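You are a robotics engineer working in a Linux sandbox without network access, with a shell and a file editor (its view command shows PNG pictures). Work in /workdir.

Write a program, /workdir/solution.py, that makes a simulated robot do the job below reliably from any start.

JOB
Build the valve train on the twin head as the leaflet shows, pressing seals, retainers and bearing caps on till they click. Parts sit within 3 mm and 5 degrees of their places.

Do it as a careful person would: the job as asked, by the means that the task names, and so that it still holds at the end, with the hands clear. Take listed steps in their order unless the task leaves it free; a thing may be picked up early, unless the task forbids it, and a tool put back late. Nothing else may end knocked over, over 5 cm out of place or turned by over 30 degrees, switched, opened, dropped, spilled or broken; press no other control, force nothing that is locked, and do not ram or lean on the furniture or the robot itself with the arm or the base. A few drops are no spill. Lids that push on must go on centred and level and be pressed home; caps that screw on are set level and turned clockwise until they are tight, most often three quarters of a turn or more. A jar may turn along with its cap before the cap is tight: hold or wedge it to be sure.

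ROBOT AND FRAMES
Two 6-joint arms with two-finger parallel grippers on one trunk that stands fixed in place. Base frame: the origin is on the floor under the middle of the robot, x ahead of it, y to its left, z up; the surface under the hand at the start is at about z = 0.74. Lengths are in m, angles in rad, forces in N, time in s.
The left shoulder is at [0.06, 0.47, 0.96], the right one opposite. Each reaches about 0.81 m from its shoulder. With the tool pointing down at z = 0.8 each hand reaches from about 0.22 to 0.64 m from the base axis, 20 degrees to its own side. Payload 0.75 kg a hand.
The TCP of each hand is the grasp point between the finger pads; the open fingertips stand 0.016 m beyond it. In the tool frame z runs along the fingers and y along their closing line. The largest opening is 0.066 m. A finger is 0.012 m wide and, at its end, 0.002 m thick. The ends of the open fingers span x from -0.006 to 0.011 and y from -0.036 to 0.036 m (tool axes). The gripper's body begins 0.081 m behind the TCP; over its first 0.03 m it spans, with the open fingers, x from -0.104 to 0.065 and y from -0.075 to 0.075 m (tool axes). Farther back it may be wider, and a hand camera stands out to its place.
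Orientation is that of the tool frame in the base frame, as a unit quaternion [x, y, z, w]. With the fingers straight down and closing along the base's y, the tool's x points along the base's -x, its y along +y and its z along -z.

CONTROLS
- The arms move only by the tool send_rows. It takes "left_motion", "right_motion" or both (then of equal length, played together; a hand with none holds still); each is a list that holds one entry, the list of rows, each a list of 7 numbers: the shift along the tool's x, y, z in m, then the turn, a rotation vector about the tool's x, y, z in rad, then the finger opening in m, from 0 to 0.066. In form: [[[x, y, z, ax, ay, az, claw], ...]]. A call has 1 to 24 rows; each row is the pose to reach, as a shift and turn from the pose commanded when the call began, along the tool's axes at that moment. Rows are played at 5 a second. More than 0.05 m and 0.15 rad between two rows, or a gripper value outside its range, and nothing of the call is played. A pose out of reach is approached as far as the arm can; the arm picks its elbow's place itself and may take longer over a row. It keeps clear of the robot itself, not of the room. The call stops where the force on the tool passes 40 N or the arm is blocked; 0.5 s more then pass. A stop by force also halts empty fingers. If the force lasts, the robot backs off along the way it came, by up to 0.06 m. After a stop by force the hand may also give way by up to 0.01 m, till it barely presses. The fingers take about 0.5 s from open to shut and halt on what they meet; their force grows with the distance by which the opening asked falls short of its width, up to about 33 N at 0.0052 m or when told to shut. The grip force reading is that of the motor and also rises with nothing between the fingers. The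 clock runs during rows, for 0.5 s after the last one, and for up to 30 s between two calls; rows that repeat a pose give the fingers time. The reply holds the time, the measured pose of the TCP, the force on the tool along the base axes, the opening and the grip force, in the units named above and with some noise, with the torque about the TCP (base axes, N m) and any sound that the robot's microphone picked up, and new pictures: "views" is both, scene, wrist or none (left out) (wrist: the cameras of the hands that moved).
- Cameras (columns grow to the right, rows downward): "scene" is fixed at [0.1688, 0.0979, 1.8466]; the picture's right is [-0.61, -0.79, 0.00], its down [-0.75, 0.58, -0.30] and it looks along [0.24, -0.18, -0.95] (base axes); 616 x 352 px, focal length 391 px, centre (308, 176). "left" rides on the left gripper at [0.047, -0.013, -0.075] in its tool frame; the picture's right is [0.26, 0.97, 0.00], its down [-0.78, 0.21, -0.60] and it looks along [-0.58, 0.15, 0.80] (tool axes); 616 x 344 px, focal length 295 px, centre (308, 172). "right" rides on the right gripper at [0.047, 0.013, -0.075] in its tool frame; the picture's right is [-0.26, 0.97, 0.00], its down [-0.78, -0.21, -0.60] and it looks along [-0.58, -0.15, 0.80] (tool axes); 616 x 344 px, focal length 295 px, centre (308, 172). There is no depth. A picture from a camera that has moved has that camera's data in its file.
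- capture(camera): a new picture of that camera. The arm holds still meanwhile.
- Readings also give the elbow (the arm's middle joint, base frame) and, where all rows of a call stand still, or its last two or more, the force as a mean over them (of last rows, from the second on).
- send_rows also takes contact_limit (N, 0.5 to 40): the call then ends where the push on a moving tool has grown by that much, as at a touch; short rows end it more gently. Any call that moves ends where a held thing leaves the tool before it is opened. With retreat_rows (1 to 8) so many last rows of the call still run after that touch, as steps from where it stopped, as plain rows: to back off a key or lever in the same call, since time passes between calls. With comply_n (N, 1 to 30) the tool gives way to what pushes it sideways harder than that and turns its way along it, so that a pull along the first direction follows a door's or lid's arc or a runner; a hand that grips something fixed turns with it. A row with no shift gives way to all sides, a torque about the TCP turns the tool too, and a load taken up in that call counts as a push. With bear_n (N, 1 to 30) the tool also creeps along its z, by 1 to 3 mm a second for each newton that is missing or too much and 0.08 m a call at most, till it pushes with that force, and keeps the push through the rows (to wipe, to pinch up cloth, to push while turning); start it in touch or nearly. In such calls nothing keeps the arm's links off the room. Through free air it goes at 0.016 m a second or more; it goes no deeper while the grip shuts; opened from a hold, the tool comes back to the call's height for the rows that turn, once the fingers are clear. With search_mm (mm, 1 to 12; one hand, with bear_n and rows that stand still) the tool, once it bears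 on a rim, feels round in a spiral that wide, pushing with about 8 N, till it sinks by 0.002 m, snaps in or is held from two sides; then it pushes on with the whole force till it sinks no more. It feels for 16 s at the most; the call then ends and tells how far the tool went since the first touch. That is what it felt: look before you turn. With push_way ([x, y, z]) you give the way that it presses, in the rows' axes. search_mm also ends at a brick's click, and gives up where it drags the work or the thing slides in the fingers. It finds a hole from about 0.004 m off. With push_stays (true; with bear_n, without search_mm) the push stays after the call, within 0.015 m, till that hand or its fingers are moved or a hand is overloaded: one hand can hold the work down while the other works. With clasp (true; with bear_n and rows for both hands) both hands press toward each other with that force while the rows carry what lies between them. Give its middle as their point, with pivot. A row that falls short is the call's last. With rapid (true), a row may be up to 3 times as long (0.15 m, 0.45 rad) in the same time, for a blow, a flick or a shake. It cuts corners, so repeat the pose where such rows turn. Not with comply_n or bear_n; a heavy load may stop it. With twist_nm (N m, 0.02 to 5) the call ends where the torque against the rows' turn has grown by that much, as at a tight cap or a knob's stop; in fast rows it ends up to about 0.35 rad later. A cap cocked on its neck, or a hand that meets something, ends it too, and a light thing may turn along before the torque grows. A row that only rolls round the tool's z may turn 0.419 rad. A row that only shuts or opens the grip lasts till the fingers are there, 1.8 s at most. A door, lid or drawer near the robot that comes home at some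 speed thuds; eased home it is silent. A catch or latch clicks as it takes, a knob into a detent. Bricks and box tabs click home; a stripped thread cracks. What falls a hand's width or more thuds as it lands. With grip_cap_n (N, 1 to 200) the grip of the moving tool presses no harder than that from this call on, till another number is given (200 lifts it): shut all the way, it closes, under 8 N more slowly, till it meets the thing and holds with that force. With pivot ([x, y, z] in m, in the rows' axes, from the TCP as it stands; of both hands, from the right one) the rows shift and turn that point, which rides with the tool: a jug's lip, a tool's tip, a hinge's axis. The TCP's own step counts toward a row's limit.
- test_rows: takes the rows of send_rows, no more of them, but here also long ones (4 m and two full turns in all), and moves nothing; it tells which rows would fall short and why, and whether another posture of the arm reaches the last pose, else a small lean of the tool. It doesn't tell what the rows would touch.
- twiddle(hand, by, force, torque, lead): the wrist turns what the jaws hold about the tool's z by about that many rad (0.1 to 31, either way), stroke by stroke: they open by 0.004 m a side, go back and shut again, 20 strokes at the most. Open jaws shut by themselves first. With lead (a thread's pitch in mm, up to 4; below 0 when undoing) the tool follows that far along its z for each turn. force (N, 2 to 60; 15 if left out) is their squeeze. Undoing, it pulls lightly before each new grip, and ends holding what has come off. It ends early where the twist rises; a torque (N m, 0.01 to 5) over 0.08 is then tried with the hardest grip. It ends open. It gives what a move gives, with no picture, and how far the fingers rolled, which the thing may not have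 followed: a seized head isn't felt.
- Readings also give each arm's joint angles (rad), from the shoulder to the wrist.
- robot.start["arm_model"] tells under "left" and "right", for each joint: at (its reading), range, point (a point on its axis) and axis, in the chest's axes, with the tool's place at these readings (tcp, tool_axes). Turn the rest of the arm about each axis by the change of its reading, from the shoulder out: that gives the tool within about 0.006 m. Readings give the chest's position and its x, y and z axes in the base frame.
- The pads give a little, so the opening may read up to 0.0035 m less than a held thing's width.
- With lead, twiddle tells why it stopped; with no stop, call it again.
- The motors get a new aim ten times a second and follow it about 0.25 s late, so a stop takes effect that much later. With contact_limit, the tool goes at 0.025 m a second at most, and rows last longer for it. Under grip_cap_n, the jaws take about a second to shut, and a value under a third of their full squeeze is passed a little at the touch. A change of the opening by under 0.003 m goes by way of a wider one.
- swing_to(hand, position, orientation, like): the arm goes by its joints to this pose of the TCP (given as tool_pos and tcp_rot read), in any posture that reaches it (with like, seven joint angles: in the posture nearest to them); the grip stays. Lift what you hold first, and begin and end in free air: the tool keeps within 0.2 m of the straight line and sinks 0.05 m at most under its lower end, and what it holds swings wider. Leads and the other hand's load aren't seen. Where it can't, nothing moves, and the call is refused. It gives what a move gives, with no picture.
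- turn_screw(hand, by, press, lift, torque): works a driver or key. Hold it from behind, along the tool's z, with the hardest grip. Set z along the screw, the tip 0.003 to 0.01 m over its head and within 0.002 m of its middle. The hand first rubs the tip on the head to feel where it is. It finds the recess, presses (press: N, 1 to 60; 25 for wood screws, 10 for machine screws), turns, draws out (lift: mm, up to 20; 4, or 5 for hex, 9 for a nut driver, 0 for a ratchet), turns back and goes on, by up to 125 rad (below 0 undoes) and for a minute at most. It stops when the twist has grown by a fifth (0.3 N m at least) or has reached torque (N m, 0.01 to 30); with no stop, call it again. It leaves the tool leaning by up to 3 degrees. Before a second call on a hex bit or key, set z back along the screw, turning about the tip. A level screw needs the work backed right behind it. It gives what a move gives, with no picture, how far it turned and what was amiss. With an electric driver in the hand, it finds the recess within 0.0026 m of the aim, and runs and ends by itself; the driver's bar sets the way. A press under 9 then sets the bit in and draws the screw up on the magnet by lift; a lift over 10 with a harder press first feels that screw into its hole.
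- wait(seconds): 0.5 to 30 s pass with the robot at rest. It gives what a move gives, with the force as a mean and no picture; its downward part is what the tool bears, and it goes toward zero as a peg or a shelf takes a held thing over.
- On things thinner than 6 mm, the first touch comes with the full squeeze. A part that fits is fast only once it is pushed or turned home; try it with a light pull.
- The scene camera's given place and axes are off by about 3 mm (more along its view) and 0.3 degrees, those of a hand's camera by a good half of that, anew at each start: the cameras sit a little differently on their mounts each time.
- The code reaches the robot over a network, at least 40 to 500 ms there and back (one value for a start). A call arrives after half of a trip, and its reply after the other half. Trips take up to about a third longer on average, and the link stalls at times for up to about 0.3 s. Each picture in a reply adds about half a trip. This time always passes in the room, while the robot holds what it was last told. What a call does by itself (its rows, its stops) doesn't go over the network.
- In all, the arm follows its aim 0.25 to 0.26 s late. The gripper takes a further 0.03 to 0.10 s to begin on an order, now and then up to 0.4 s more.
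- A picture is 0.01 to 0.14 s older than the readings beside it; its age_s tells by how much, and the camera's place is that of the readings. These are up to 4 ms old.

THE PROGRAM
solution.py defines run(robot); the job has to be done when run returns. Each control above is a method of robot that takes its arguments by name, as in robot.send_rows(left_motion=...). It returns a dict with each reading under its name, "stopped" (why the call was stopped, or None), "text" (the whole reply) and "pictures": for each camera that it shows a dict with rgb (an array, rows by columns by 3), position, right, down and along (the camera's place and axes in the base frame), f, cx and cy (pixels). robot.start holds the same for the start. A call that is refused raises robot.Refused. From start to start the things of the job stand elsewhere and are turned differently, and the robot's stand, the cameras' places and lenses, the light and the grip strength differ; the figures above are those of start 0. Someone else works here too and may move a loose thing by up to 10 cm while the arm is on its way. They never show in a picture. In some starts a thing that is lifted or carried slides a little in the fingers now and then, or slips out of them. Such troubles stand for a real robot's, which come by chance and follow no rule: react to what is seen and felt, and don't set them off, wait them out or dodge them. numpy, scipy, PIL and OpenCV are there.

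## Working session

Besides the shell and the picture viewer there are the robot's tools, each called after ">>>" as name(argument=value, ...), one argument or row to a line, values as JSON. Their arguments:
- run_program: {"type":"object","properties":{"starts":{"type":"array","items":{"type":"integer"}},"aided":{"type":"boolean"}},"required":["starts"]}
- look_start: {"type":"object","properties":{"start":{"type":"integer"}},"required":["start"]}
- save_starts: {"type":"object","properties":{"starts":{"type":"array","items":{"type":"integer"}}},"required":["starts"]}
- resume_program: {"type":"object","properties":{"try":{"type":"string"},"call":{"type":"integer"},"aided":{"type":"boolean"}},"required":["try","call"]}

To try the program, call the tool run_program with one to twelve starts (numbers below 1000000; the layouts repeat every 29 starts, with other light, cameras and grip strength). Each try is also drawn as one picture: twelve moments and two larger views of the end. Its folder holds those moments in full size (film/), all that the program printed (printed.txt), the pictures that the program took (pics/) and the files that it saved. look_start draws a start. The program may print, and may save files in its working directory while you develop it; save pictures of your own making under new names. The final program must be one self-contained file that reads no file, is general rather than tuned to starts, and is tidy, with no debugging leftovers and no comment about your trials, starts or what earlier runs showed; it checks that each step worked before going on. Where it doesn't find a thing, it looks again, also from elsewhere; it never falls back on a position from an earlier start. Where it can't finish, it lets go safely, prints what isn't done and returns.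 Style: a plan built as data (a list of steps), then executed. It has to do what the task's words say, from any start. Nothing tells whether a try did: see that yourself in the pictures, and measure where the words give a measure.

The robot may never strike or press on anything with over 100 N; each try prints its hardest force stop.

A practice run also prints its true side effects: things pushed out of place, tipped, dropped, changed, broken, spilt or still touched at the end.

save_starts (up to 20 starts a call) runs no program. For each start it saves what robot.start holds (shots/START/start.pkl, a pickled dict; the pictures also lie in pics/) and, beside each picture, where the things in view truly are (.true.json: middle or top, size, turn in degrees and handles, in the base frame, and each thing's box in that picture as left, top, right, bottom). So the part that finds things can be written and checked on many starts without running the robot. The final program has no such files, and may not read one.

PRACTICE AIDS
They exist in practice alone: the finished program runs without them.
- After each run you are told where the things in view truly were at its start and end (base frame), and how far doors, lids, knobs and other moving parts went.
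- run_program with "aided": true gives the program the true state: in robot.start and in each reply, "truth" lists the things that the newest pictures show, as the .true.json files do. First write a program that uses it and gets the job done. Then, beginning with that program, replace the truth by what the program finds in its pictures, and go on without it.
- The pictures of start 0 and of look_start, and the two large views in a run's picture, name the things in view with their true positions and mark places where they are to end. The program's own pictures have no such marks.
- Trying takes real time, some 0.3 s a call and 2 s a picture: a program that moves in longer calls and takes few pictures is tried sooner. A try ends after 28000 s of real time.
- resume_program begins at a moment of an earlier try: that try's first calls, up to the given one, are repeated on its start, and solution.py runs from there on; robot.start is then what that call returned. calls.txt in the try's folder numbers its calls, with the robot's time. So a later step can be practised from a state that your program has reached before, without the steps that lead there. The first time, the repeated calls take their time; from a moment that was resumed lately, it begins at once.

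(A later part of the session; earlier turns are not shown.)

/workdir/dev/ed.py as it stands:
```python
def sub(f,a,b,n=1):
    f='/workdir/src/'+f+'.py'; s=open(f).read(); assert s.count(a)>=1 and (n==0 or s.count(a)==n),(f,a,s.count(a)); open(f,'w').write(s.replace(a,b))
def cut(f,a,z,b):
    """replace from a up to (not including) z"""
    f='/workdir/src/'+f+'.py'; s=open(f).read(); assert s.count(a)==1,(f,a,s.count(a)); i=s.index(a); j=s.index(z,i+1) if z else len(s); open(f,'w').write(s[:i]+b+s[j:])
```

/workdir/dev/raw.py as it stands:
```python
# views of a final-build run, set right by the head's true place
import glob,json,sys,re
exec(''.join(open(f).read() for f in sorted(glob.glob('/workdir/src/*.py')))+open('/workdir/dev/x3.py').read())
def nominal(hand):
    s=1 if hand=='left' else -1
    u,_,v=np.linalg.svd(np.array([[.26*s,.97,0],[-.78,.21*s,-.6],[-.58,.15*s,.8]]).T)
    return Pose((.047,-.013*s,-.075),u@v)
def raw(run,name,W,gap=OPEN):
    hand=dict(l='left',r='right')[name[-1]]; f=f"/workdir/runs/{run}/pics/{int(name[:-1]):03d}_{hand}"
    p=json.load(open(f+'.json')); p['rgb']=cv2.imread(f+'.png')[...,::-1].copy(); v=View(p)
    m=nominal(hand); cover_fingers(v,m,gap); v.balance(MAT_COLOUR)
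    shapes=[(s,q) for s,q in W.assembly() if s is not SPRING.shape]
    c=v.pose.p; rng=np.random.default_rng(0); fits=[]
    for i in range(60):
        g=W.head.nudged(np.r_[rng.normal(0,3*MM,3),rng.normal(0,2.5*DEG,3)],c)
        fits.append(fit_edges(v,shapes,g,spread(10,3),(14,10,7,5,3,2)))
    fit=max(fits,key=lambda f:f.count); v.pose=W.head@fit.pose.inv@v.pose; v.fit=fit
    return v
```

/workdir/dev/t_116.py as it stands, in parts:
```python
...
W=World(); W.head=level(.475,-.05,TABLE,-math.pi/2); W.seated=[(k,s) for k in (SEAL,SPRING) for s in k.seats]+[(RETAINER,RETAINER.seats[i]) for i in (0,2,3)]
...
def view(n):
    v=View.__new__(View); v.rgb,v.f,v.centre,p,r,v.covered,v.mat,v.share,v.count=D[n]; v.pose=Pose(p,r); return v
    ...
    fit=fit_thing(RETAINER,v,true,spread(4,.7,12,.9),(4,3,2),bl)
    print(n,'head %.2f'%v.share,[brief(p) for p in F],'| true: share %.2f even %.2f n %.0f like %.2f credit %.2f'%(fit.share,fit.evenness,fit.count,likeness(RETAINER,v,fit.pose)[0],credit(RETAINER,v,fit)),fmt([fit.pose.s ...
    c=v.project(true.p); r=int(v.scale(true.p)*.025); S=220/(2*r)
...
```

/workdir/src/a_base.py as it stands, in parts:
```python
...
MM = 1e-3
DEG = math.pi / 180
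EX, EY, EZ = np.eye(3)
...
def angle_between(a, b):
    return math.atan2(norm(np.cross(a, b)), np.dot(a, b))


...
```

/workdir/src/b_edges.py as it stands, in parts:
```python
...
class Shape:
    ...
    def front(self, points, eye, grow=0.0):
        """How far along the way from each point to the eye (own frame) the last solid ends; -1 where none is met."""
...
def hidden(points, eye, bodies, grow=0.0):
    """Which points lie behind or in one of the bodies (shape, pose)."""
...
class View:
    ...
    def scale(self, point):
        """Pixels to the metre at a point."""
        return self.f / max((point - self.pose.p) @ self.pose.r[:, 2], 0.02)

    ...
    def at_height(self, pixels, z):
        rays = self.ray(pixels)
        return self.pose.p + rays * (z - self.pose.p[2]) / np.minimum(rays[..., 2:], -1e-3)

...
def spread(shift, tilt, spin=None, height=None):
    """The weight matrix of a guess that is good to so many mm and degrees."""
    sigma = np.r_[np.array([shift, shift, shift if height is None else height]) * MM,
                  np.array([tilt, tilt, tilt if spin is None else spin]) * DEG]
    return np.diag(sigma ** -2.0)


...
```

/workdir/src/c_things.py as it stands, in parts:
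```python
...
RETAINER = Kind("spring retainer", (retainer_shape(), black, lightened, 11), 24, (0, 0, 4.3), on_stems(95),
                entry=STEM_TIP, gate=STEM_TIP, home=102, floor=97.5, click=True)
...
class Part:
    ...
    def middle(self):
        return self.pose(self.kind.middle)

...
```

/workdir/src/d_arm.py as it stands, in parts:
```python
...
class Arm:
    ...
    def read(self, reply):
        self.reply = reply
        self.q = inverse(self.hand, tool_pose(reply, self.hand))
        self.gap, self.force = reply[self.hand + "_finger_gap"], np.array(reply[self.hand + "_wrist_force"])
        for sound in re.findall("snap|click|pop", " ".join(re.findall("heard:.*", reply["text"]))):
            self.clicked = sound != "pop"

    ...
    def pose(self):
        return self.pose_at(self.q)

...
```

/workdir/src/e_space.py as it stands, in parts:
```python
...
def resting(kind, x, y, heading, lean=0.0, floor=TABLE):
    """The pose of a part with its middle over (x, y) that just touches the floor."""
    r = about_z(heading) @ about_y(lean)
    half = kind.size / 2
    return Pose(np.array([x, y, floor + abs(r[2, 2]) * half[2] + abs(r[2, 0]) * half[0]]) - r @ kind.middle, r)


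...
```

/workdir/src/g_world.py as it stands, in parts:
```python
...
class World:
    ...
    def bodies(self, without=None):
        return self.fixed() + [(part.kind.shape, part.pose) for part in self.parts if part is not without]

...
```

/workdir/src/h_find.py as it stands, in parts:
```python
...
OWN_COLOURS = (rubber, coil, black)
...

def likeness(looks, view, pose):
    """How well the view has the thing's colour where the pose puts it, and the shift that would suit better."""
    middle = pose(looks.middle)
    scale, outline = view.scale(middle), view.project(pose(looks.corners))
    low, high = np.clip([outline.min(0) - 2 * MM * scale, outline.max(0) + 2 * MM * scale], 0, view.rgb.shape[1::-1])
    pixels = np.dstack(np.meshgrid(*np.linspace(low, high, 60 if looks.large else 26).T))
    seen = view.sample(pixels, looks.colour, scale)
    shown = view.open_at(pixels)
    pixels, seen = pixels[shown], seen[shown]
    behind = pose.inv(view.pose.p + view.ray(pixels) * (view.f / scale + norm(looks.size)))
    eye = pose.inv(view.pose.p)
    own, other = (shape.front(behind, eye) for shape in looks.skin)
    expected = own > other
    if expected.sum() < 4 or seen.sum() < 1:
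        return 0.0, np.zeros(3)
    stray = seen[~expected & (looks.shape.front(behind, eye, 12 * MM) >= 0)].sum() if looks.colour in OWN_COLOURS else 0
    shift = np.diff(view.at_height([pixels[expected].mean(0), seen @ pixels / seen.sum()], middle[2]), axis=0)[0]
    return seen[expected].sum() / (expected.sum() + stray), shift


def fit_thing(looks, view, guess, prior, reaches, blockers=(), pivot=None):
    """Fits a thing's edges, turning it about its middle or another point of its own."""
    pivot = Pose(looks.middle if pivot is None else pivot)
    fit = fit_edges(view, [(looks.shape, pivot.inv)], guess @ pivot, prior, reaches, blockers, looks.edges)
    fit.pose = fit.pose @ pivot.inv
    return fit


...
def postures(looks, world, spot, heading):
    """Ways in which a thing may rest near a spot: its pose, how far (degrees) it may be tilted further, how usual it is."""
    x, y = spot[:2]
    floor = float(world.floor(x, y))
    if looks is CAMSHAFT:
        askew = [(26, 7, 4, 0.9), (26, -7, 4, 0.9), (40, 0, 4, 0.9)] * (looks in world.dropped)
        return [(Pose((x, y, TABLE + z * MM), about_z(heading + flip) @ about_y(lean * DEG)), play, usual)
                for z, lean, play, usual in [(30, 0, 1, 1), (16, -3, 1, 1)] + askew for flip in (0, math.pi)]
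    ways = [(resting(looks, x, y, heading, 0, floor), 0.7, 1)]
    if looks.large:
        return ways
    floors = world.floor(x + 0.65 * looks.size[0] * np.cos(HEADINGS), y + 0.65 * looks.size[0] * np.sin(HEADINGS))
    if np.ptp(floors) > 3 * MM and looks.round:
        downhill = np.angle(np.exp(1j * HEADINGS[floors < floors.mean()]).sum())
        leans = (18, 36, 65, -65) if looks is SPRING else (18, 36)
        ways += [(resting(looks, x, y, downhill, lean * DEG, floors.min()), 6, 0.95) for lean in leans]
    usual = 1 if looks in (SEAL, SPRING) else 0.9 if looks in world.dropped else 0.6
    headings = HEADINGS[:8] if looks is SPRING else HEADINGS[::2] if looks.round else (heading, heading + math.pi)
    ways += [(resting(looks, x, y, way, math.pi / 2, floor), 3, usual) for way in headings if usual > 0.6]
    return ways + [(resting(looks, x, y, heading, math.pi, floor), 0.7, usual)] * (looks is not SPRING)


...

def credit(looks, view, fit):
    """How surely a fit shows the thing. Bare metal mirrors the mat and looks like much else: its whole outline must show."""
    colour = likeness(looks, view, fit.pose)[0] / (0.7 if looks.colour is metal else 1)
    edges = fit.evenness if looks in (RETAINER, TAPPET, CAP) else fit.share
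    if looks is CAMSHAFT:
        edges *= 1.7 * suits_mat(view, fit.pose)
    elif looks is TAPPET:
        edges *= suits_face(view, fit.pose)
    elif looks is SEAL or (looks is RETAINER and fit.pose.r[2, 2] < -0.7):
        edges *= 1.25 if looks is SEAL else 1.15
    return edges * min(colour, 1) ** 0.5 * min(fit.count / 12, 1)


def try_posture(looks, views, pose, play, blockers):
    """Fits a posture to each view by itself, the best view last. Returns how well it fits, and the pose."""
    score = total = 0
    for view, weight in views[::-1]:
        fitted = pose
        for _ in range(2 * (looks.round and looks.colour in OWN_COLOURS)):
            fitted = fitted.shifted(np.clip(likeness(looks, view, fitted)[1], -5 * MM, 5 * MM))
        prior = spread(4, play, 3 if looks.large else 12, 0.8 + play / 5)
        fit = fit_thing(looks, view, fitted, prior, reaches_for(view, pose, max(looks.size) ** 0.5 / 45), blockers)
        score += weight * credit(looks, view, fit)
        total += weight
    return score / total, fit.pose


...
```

View /workdir/v/a.png

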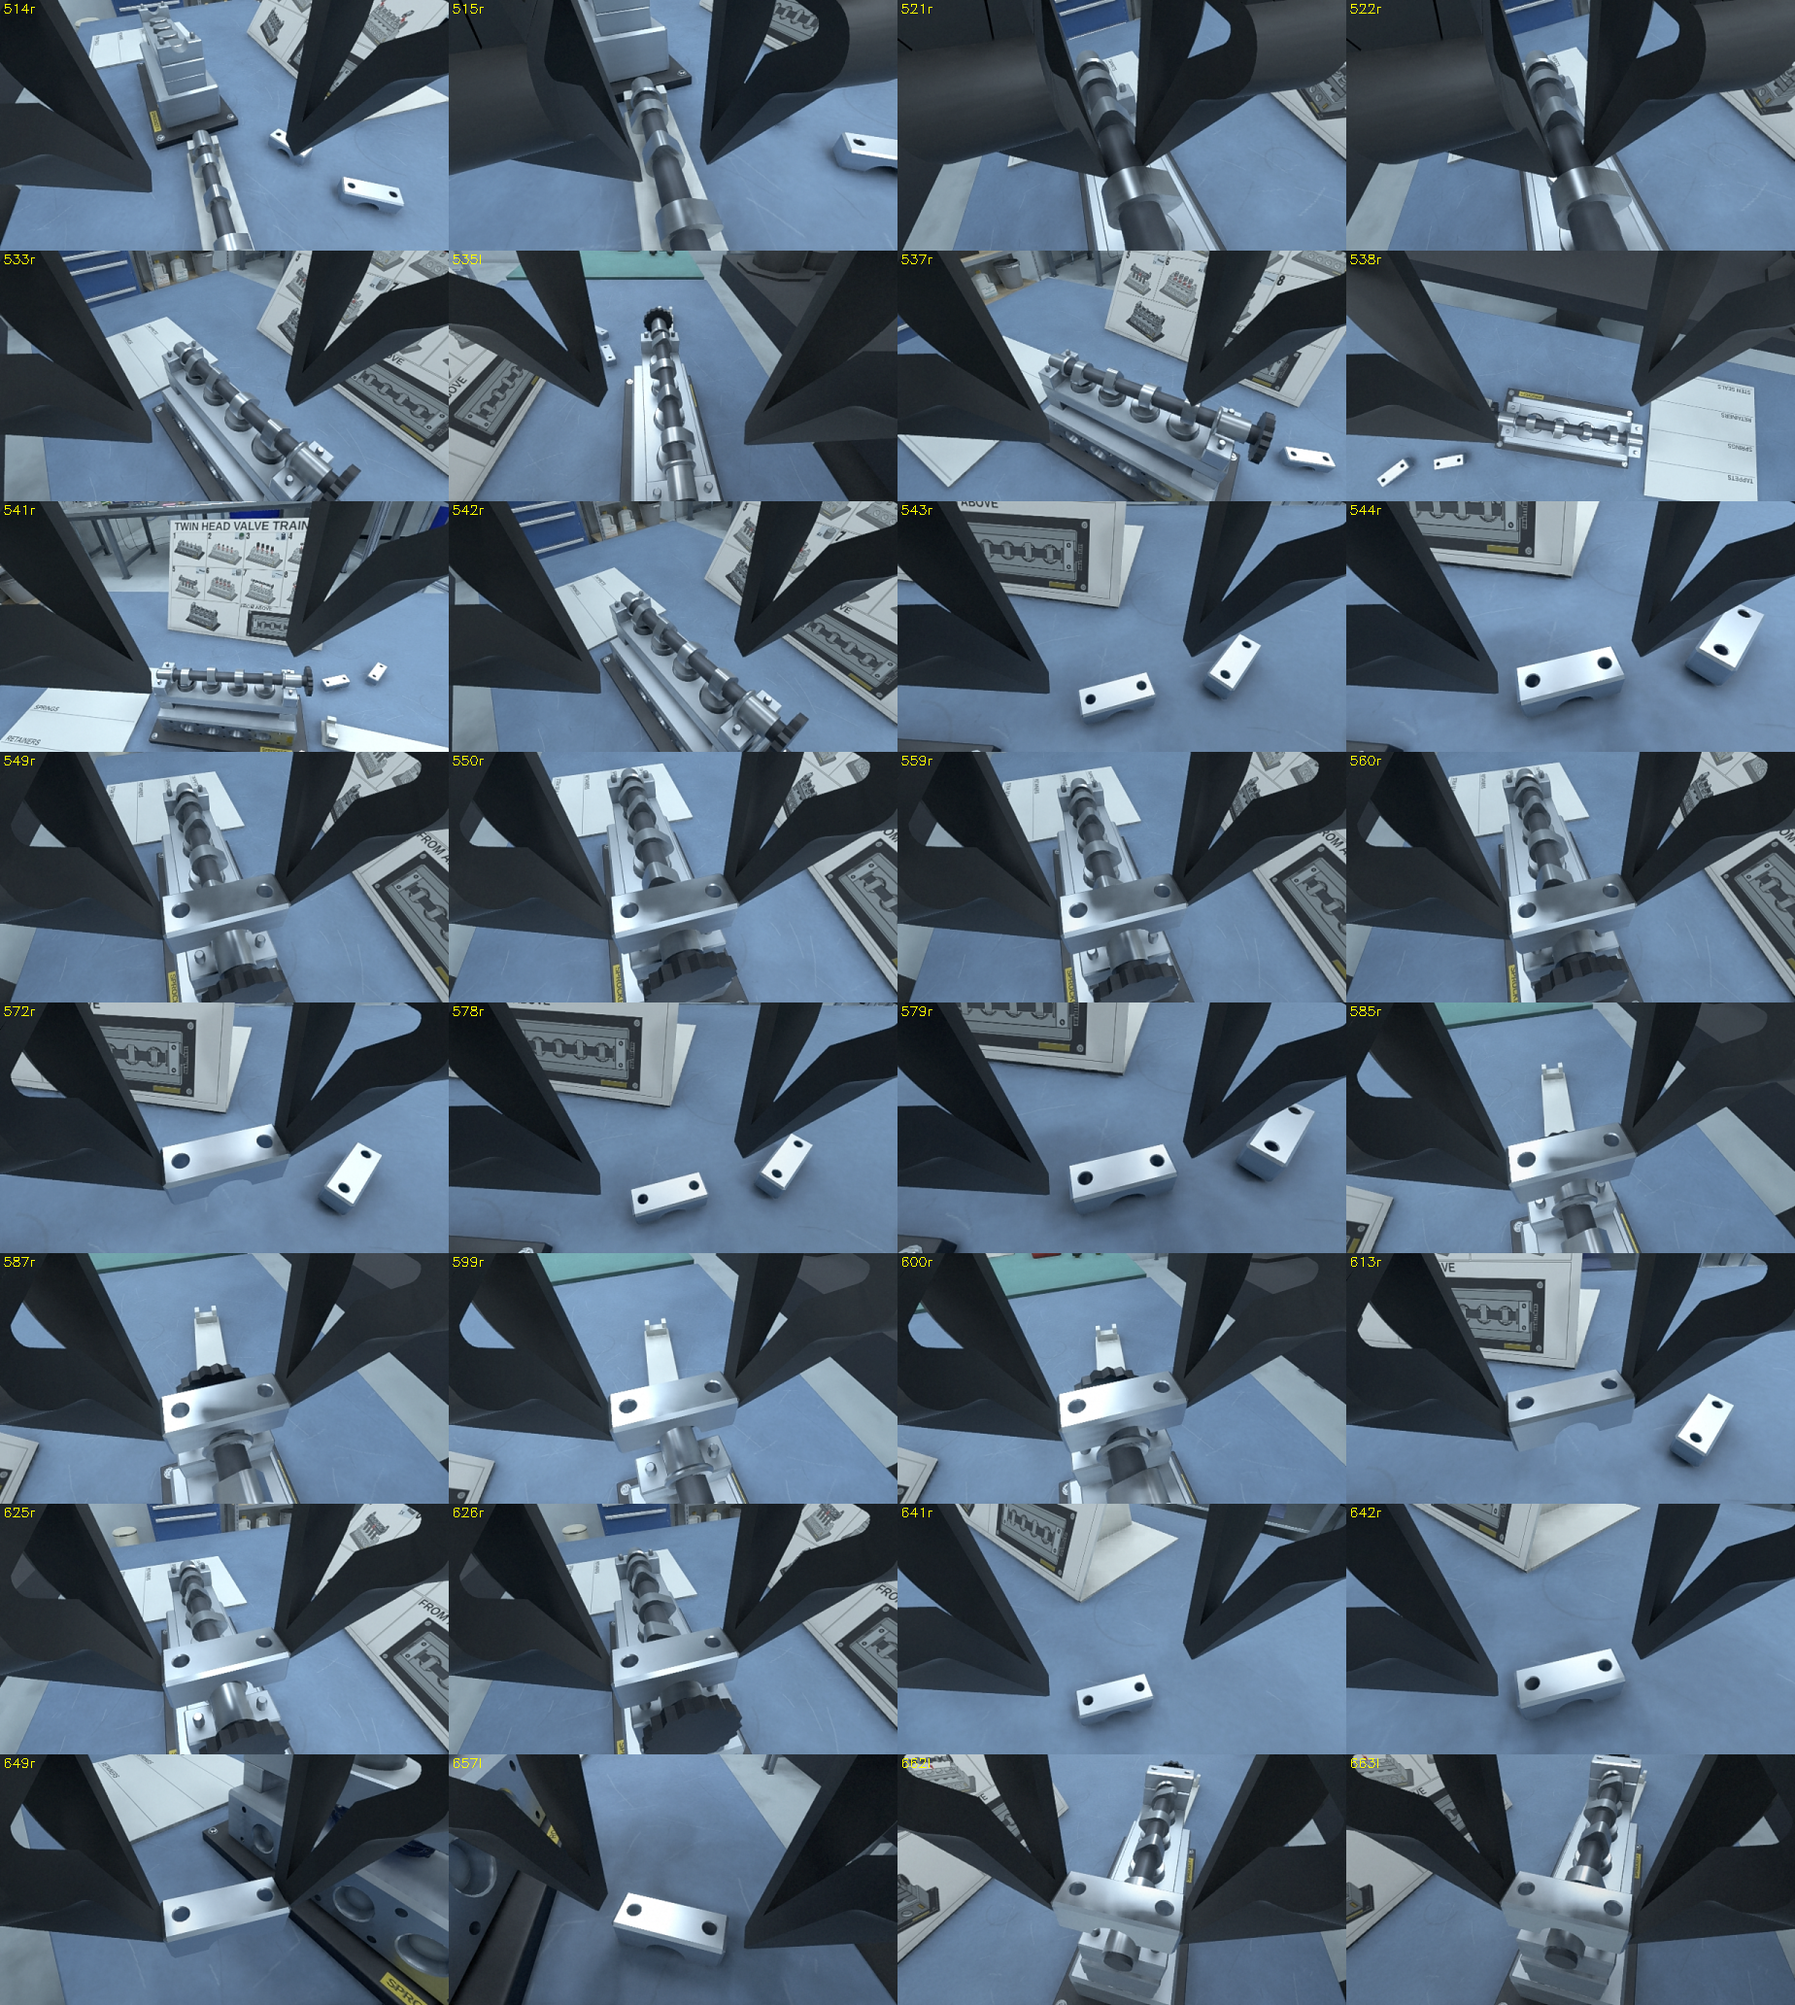

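```bash
cd /workdir; export OMP_NUM_THREADS=1; cat > dev/zz.py <<'E'
import sys,cv2,numpy as np
# run cols name:x,y (in the turned picture) ...
run,cols=sys.argv[1].replace('_','_start'),int(sys.argv[2]); ims=[]
for a in sys.argv[3:]:
    n,c=a.split(':'); x,y=map(int,c.split(','))
    im=cv2.imread(f"/workdir/runs/{run}/pics/{int(n[:-1]):03d}_{dict(l='left',r='right',s='scene')[n[-1]]}.png")[:344][::-1,::-1]
    x,y=np.clip(x,75,541),np.clip(y,55,289); im=(255*(im[y-55:y+55,x-75:x+75]/255)**.8).astype(np.uint8)
    im=cv2.resize(im,None,fx=3,fy=3,interpolation=cv2.INTER_CUBIC); cv2.putText(im,n,(3,13),0,.45,(0,255,255),1); ims.append(im)
while len(ims)%cols: ims.append(ims[0]*0)
cv2.imwrite('/workdir/v/a.png',np.vstack([np.hstack(ims[i:i+cols]) for i in range(0,len(ims),cols)]))
E
python dev/zz.py 024_124 4 533r:420,290 537r:450,250 541r:390,250 542r:420,290 585r:310,290 587r:320,290 599r:320,290 600r:300,290; cp v/a.png v/b.png; python dev/zz.py 024_123 4 531r:440,250 531r:220,160; cp v/a.png v/c.png;  python dev/zz.py 024_124 4 537r:230,160 541r:220,250; python - <<'E'
import cv2,numpy as np
a,b,c=[cv2.imread(f'/workdir/v/{x}.png') for x in 'abc']
cv2.imwrite('/workdir/v/a.png',np.vstack([b,np.hstack([a[:,:900],c[:,:900]])]))
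E
```

```text
(no output)
```

View /workdir/v/a.png

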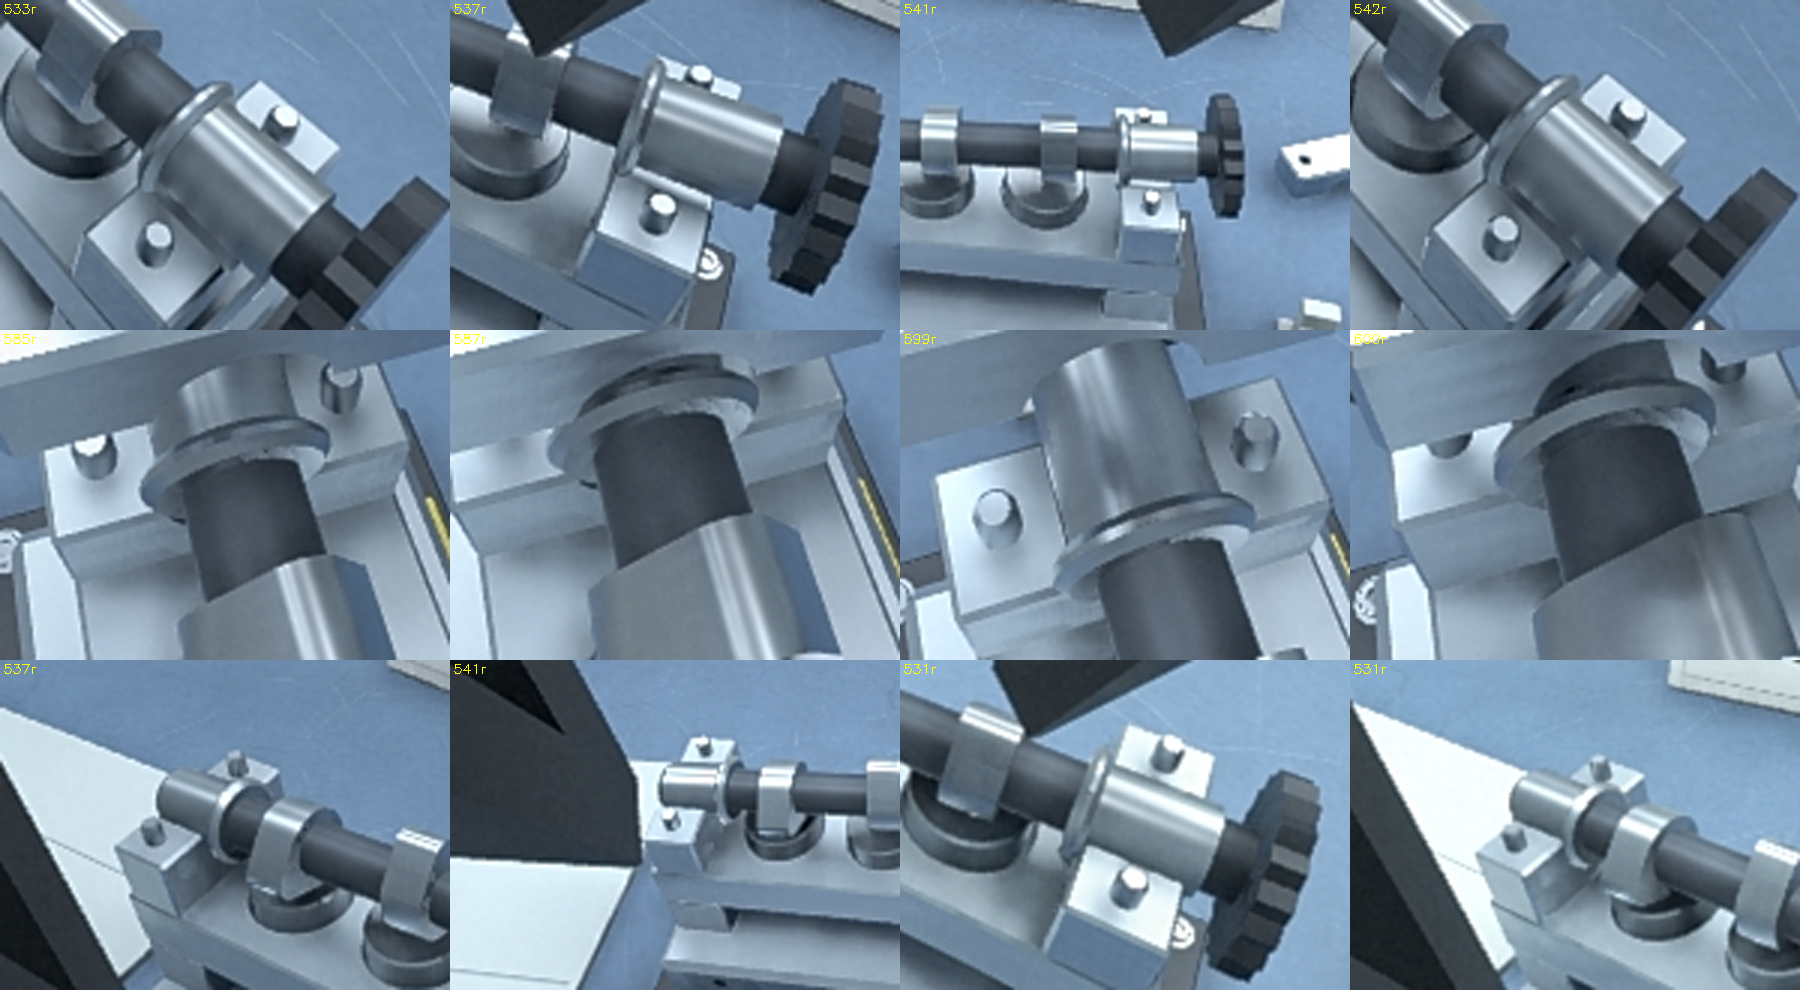

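```bash
cd /workdir; export OMP_NUM_THREADS=1; cp -r src old/src8; (time python dev/t6.py > v/t6_before.txt) 2>&1 | grep real; wc -l v/t6_before.txt; python - <<'E'
exec(open('/workdir/dev/ed.py').read())
sub('h_find','''def likeness(looks, view, pose):
    """How well the view has the thing's colour where the pose puts it, and the shift that would suit better."""
''','''def likeness(looks, view, pose, blockers=()):
    """How well the view has the thing's colour where the pose puts it, and the shift that would suit better.

    What stands beside the thing may have the same colour, so the colour tells nothing there.
    """
''')
sub('h_find','''    if expected.sum() < 4 or seen.sum() < 1:
        return 0.0, np.zeros(3)
    stray = seen[~expected & (looks.shape.front(behind, eye, 12 * MM) >= 0)].sum() if looks.colour in OWN_COLOURS else 0
    shift = np.diff(view.at_height([pixels[expected].mean(0), seen @ pixels / seen.sum()], middle[2]), axis=0)[0]
    return seen[expected].sum() / (expected.sum() + stray), shift
''','''    if expected.sum() < 4:
        return 0.0, np.zeros(3)
    stray, shift = 0, np.zeros(3)
    if looks.colour in OWN_COLOURS:
        foot = view.at_height(pixels, pose(looks.corners)[:, 2].min() + 3 * MM)
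        telling = ~hidden(foot, view.pose.p, blockers * looks.round, 1 * MM)
        stray = seen[telling & ~expected & (looks.shape.front(behind, eye, 12 * MM) >= 0)].sum()
        if min(expected @ telling.astype(int), seen @ telling) >= 2:
            centres = [np.average(pixels, 0, telling * weights) for weights in (expected, seen)]
            shift = np.diff(view.at_height(centres, middle[2]), axis=0)[0]
    return seen[expected].sum() / (expected.sum() + stray), shift
''')
sub('h_find','def credit(looks, view, fit):','def credit(looks, view, fit, blockers):')
sub('h_find','colour = likeness(looks, view, fit.pose)[0]','colour = likeness(looks, view, fit.pose, blockers)[0]')
sub('h_find','likeness(looks, view, fitted)[1]','likeness(looks, view, fitted, blockers)[1]')
sub('h_find','weight * credit(looks, view, fit)','weight * credit(looks, view, fit, blockers)')
E
sed -i 's/credit(RETAINER,v,fit)/credit(RETAINER,v,fit,bl)/; s/likeness(RETAINER,v,fit.pose)/likeness(RETAINER,v,fit.pose,bl)/' dev/t_116.py; time python dev/t_116.py
```

```text
real	4m42.065s
70 v/t6_before.txt
313l head 0.83 ['0.62(402,36,5|180)', '0.17(419,60,24|94)'] | true: share 0.79 even 0.75 n 81 like 0.65 credit 0.69 [ 0.4  0.1 -0.6 -0.  -0.   0. ] posture 0.67
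316r head 0.53 ['0.59(403,37,5|180)', '0.18(421,63,25|85)'] | true: share 0.72 even 0.68 n 85 like 0.68 credit 0.65 [ 0.5  1.1 -0.7 -0.  -0.2 -0. ] posture 0.65
317r head 0.50 ['0.51(403,36,5|180)', '0.20(411,36,12|38)'] | true: share 0.64 even 0.58 n 63 like 0.72 credit 0.56 [ 1.4 -0.2  0.  -0.2  0.1 -0.1] posture 0.56
399r head 0.63 ['0.64(403,37,5|180)', '0.43(405,33,9|7)'] | true: share 0.78 even 0.73 n 66 like 0.72 credit 0.71 [ 1.2  0.8 -0.3 -0.2 -0.   0. ] posture 0.71
402l head 0.63 ['0.63(401,36,5|180)'] | true: share 0.75 even 0.69 n 70 like 0.76 credit 0.69 [-1.1  0.2 -0.3 -0.   0.1 -0. ] posture 0.70
404r head 0.65 ['0.58(403,37,5|180)'] | true: share 0.72 even 0.67 n 73 like 0.72 credit 0.65 [ 0.9  1.  -0.7 -0.  -0.1  0. ] posture 0.64
405r head 0.90 ['0.60(401,36,8|24)'] | true: share 0.64 even 0.59 n 95 like 0.75 credit 0.59 [-0.2  0.4  0.6 -0.3 -0.1 -0.1] posture 0.58
406r head 0.64 ['0.59(403,37,5|180)', '0.19(410,34,11|39)'] | true: share 0.70 even 0.66 n 67 like 0.78 credit 0.67 [ 0.6  0.5 -0.3 -0.3 -0.3 -0.2] posture 0.65
407r head 0.69 ['0.61(403,36,5|180)', '0.15(420,48,24|85)'] | true: share 0.74 even 0.68 n 82 like 0.76 credit 0.68 [ 1.   0.4 -0.7  0.  -0.3 -0. ] posture 0.68
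410l head 0.79 ['0.52(403,38,11|25)', '0.18(419,8,24|91)'] | true: share 0.67 even 0.64 n 69 like 0.65 credit 0.59 [-0.2 -0.1 -0.1 -0.1 -0.4  0.3] posture 0.59
425l head 0.72 ['0.59(403,37,3|180)', '0.15(408,36,14|36)'] | true: share 0.74 even 0.68 n 108 like 0.71 credit 0.66 [ 1.1  0.6 -2.2  0.1  0.2 -0. ] posture 0.66
427l head 0.71 ['0.53(404,38,11|25)', '0.19(420,18,25|91)'] | true: share 0.59 even 0.55 n 57 like 0.70 credit 0.53 [ 0.5  0.6  0.1 -0.7 -0.1 -0.1] posture 0.53
428l head 0.67 ['0.60(404,35,8|20)'] | true: share 0.63 even 0.58 n 62 like 0.73 credit 0.57 [ 0.9  0.8 -0.1 -0.4 -0.1 -0.1] posture 0.58
430l head 0.67 ['0.58(405,37,8|9)'] | true: share 0.71 even 0.66 n 67 like 0.70 credit 0.63 [ 0.5  0.2  0.  -0.  -0.2 -0.1] posture 0.62
431l not in view
433r head 0.60 ['0.56(401,37,5|180)', '0.46(404,30,8|4)'] | true: share 0.75 even 0.68 n 50 like 0.71 credit 0.66 [-1.2  0.6 -0.3 -0.2 -0.1  0. ] posture 0.62
436l head 0.63 ['0.68(401,36,5|180)'] | true: share 0.79 even 0.74 n 65 like 0.79 credit 0.76 [-0.6 -0.  -0.2  0.1 -0.  -0. ] posture 0.76
real	0m17.399s
user	0m17.276s
sys	0m0.112s
```

```bash
cd /workdir; export OMP_NUM_THREADS=1; grep -n "downhill" src/h_find.py; python - <<'E'
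exec(open('/workdir/dev/ed.py').read())
sub('h_find','''        ways += [(resting(looks, x, y, downhill, lean * DEG, floors.min()), 6, 0.95) for lean in leans]
''','''        usual = 0.95 if np.ptp(floors) < 8 * MM else 0.75
        ways += [(resting(looks, x, y, downhill, lean * DEG, floors.min()), 6, usual) for lean in leans]
''')
E
python dev/t_116.py | cut -c1-75
```

```text
220:        downhill = np.angle(np.exp(1j * HEADINGS[floors < floors.mean()]).sum())
222:        ways += [(resting(looks, x, y, downhill, lean * DEG, floors.min()), 6, 0.95) for lean in leans]
313l head 0.83 ['0.62(402,36,5|180)', '0.17(419,60,24|94)'] | true: share 0
316r head 0.53 ['0.59(403,37,5|180)', '0.18(421,63,25|85)'] | true: share 0
317r head 0.50 ['0.51(403,36,5|180)', '0.16(411,36,12|38)'] | true: share 0
399r head 0.63 ['0.64(403,37,5|180)', '0.34(405,33,9|7)'] | true: share 0.7
402l head 0.63 ['0.63(401,36,5|180)'] | true: share 0.75 even 0.69 n 70 lik
404r head 0.65 ['0.58(403,37,5|180)'] | true: share 0.72 even 0.67 n 73 lik
405r head 0.90 ['0.55(401,36,5|0)'] | true: share 0.64 even 0.59 n 95 like 
406r head 0.64 ['0.59(403,37,5|180)'] | true: share 0.70 even 0.66 n 67 lik
407r head 0.69 ['0.61(403,36,5|180)', '0.15(420,48,24|85)'] | true: share 0
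410l head 0.79 ['0.51(402,36,5|180)', '0.18(419,8,24|91)'] | true: share 0.
425l head 0.72 ['0.59(403,37,3|180)', '0.16(418,11,24|80)'] | true: share 0
427l head 0.71 ['0.49(403,36,6|179)', '0.19(420,18,25|91)'] | true: share 0
428l head 0.67 ['0.52(403,37,5|179)'] | true: share 0.63 even 0.58 n 62 lik
430l head 0.67 ['0.56(403,36,6|180)'] | true: share 0.71 even 0.66 n 67 lik
431l not in view
433r head 0.60 ['0.56(401,37,5|180)', '0.37(404,30,8|4)'] | true: share 0.7
436l head 0.63 ['0.68(401,36,5|180)', '0.17(410,42,11|32)'] | true: share 0
```

```bash
cd /workdir; export OMP_NUM_THREADS=1; cat > dev/t_116b.py <<'E'
exec(open('/workdir/dev/t_116.py').read().split("true=resting")[0])
for n in names:
    v=view(n); bl=W.bodies(); s=''
    if n=='431l': continue
    for lean in (math.pi,0):
        sc,p=try_posture(RETAINER,[(v,1)],resting(RETAINER,.4025,.0365,0,lean),.7,bl); f=fit_thing(RETAINER,v,p,spread(4,.7,12,.9),(2,),bl)
        s+=' | %.2f share %.2f even %.2f n %.0f like %.2f'%(sc,f.share,f.evenness,f.count,likeness(RETAINER,v,f.pose,bl)[0])
    print(n,'%.0f px/m, %.0f deg'%(v.scale(p.p),angle_between(v.pose.p-p.p,EZ)/DEG),s)
E
python dev/t_116b.py; sed -n 1,40p dev/sv.py
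```

```text
313l 1134 px/m, 24 deg  | 0.66 share 0.79 even 0.75 n 81 like 0.65 | 0.50 share 0.68 even 0.63 n 56 like 0.66
316r 1294 px/m, 26 deg  | 0.66 share 0.74 even 0.69 n 87 like 0.68 | 0.51 share 0.64 even 0.58 n 62 like 0.69
317r 1248 px/m, 8 deg  | 0.56 share 0.65 even 0.59 n 64 like 0.72 | 0.47 share 0.67 even 0.53 n 44 like 0.73
399r 867 px/m, 25 deg  | 0.72 share 0.79 even 0.72 n 66 like 0.72 | 0.42 share 0.65 even 0.51 n 42 like 0.72
402l 1040 px/m, 32 deg  | 0.70 share 0.75 even 0.69 n 71 like 0.75 | 0.57 share 0.75 even 0.68 n 53 like 0.77
404r 1006 px/m, 33 deg  | 0.64 share 0.72 even 0.67 n 71 like 0.72 | 0.55 share 0.72 even 0.67 n 55 like 0.74
405r 1756 px/m, 16 deg  | 0.58 share 0.65 even 0.61 n 98 like 0.75 | 0.55 share 0.67 even 0.63 n 78 like 0.77
406r 1195 px/m, 14 deg  | 0.66 share 0.71 even 0.67 n 67 like 0.78 | 0.53 share 0.68 even 0.64 n 46 like 0.79
407r 1214 px/m, 30 deg  | 0.69 share 0.75 even 0.69 n 84 like 0.75 | 0.54 share 0.68 even 0.63 n 62 like 0.77
410l 1199 px/m, 13 deg  | 0.57 share 0.66 even 0.64 n 70 like 0.64 | 0.50 share 0.68 even 0.63 n 58 like 0.65
425l 1830 px/m, 19 deg  | 0.66 share 0.77 even 0.72 n 114 like 0.72 | 0.52 share 0.69 even 0.63 n 80 like 0.72
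427l 1185 px/m, 14 deg  | 0.53 share 0.60 even 0.56 n 57 like 0.70 | 0.44 share 0.63 even 0.55 n 48 like 0.71
428l 1175 px/m, 13 deg  | 0.58 share 0.61 even 0.57 n 64 like 0.72 | 0.46 share 0.70 even 0.63 n 49 like 0.73
430l 1166 px/m, 15 deg  | 0.62 share 0.70 even 0.65 n 67 like 0.70 | 0.52 share 0.71 even 0.62 n 44 like 0.70
433r 811 px/m, 45 deg  | 0.62 share 0.74 even 0.65 n 50 like 0.71 | 0.52 share 0.69 even 0.60 n 39 like 0.69
436l 1068 px/m, 32 deg  | 0.77 share 0.78 even 0.74 n 66 like 0.79 | 0.58 share 0.76 even 0.67 n 52 like 0.78
exec(open('/workdir/dev/geo.py').read())
RUNS=sorted(r.split('/')[-1] for r in glob.glob('/workdir/runs/012_*')+glob.glob('/workdir/runs/008_*')+glob.glob('/workdir/runs/009_start19'))
def all_truth(L):
    T=[]
    for n,k,r in L:
        for t in r.get('truth') or []:
            if 'centre' in t and not any(t['name']==u['name'] and norm(np.subtract(t['centre'],u['centre']))<.004 for u in T): T.append(t)
    return T
def survey_of(run):
    """calibrated survey views, head, truth (cached)"""
    import os
    L=replay(run); S=[r for n,k,r in L[1:] if 'left' in r['pictures'] and 'right' in r['pictures']][:7 if int(run[:3])<=12 else len(SURVEY)]
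    R=Fake(run); R.quiet=True; arms=[Arm(R,h) for h in HANDS]; views=[]
    for r in S:
        for a in arms: a.read(r); views.append(a.look())
    fn=f'/workdir/v/cal_{run}.pkl'
    if not os.path.exists(fn):
        ss=[Sighting(v,f) for v in views for f in [find_head(v)] if f.share>.5 and f.count>150]
        h=calibrate(arms,ss); pickle.dump(([a.errors for a in arms],h.p,h.r),open(fn,'wb'))
    E,p,r=pickle.load(open(fn,'rb'))
    for a,e in zip(arms,E): a.errors=e
    for v in views: v.pose=v.arm.pose_at(v.q)@v.arm.mount
    n=[i for i,x in enumerate(L) if x[2] is S[-1]][0]
    return views,Pose(p,r),all_truth(L[:n+2]),arms
def world_of(run,h,parts=False):
    W=World(); W.head=h; W.table=np.array([[h.p[0]-.225,max(-.6,h.p[1]-.65)],[.695,min(.595,h.p[1]+.65)]])
    for n,p,r,s in pickle.load(open(f'/workdir/v/found_{run}.pkl','rb')):
        if n in('board','rest'): W.fixtures.append(((BOARD if n=='board' else REST).shape,Pose(p,r)))
        elif n=='leaflet': W.keep_out.append((LEAFLET.shape,Pose(p,r)))
        elif parts: W.parts.append(Part([k for k in SOUGHT if k.name==n][0],Pose(p,r),s))
    return W
def closeups(run,A):
    for i,(n,kw,r) in enumerate(replay(run)):
        if len(r['pictures'])==1:
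            a=A[HANDS.index(list(r['pictures'])[0])]; a.read(r); v=a.look(); v.n=i; v.reply=r; yield v
```

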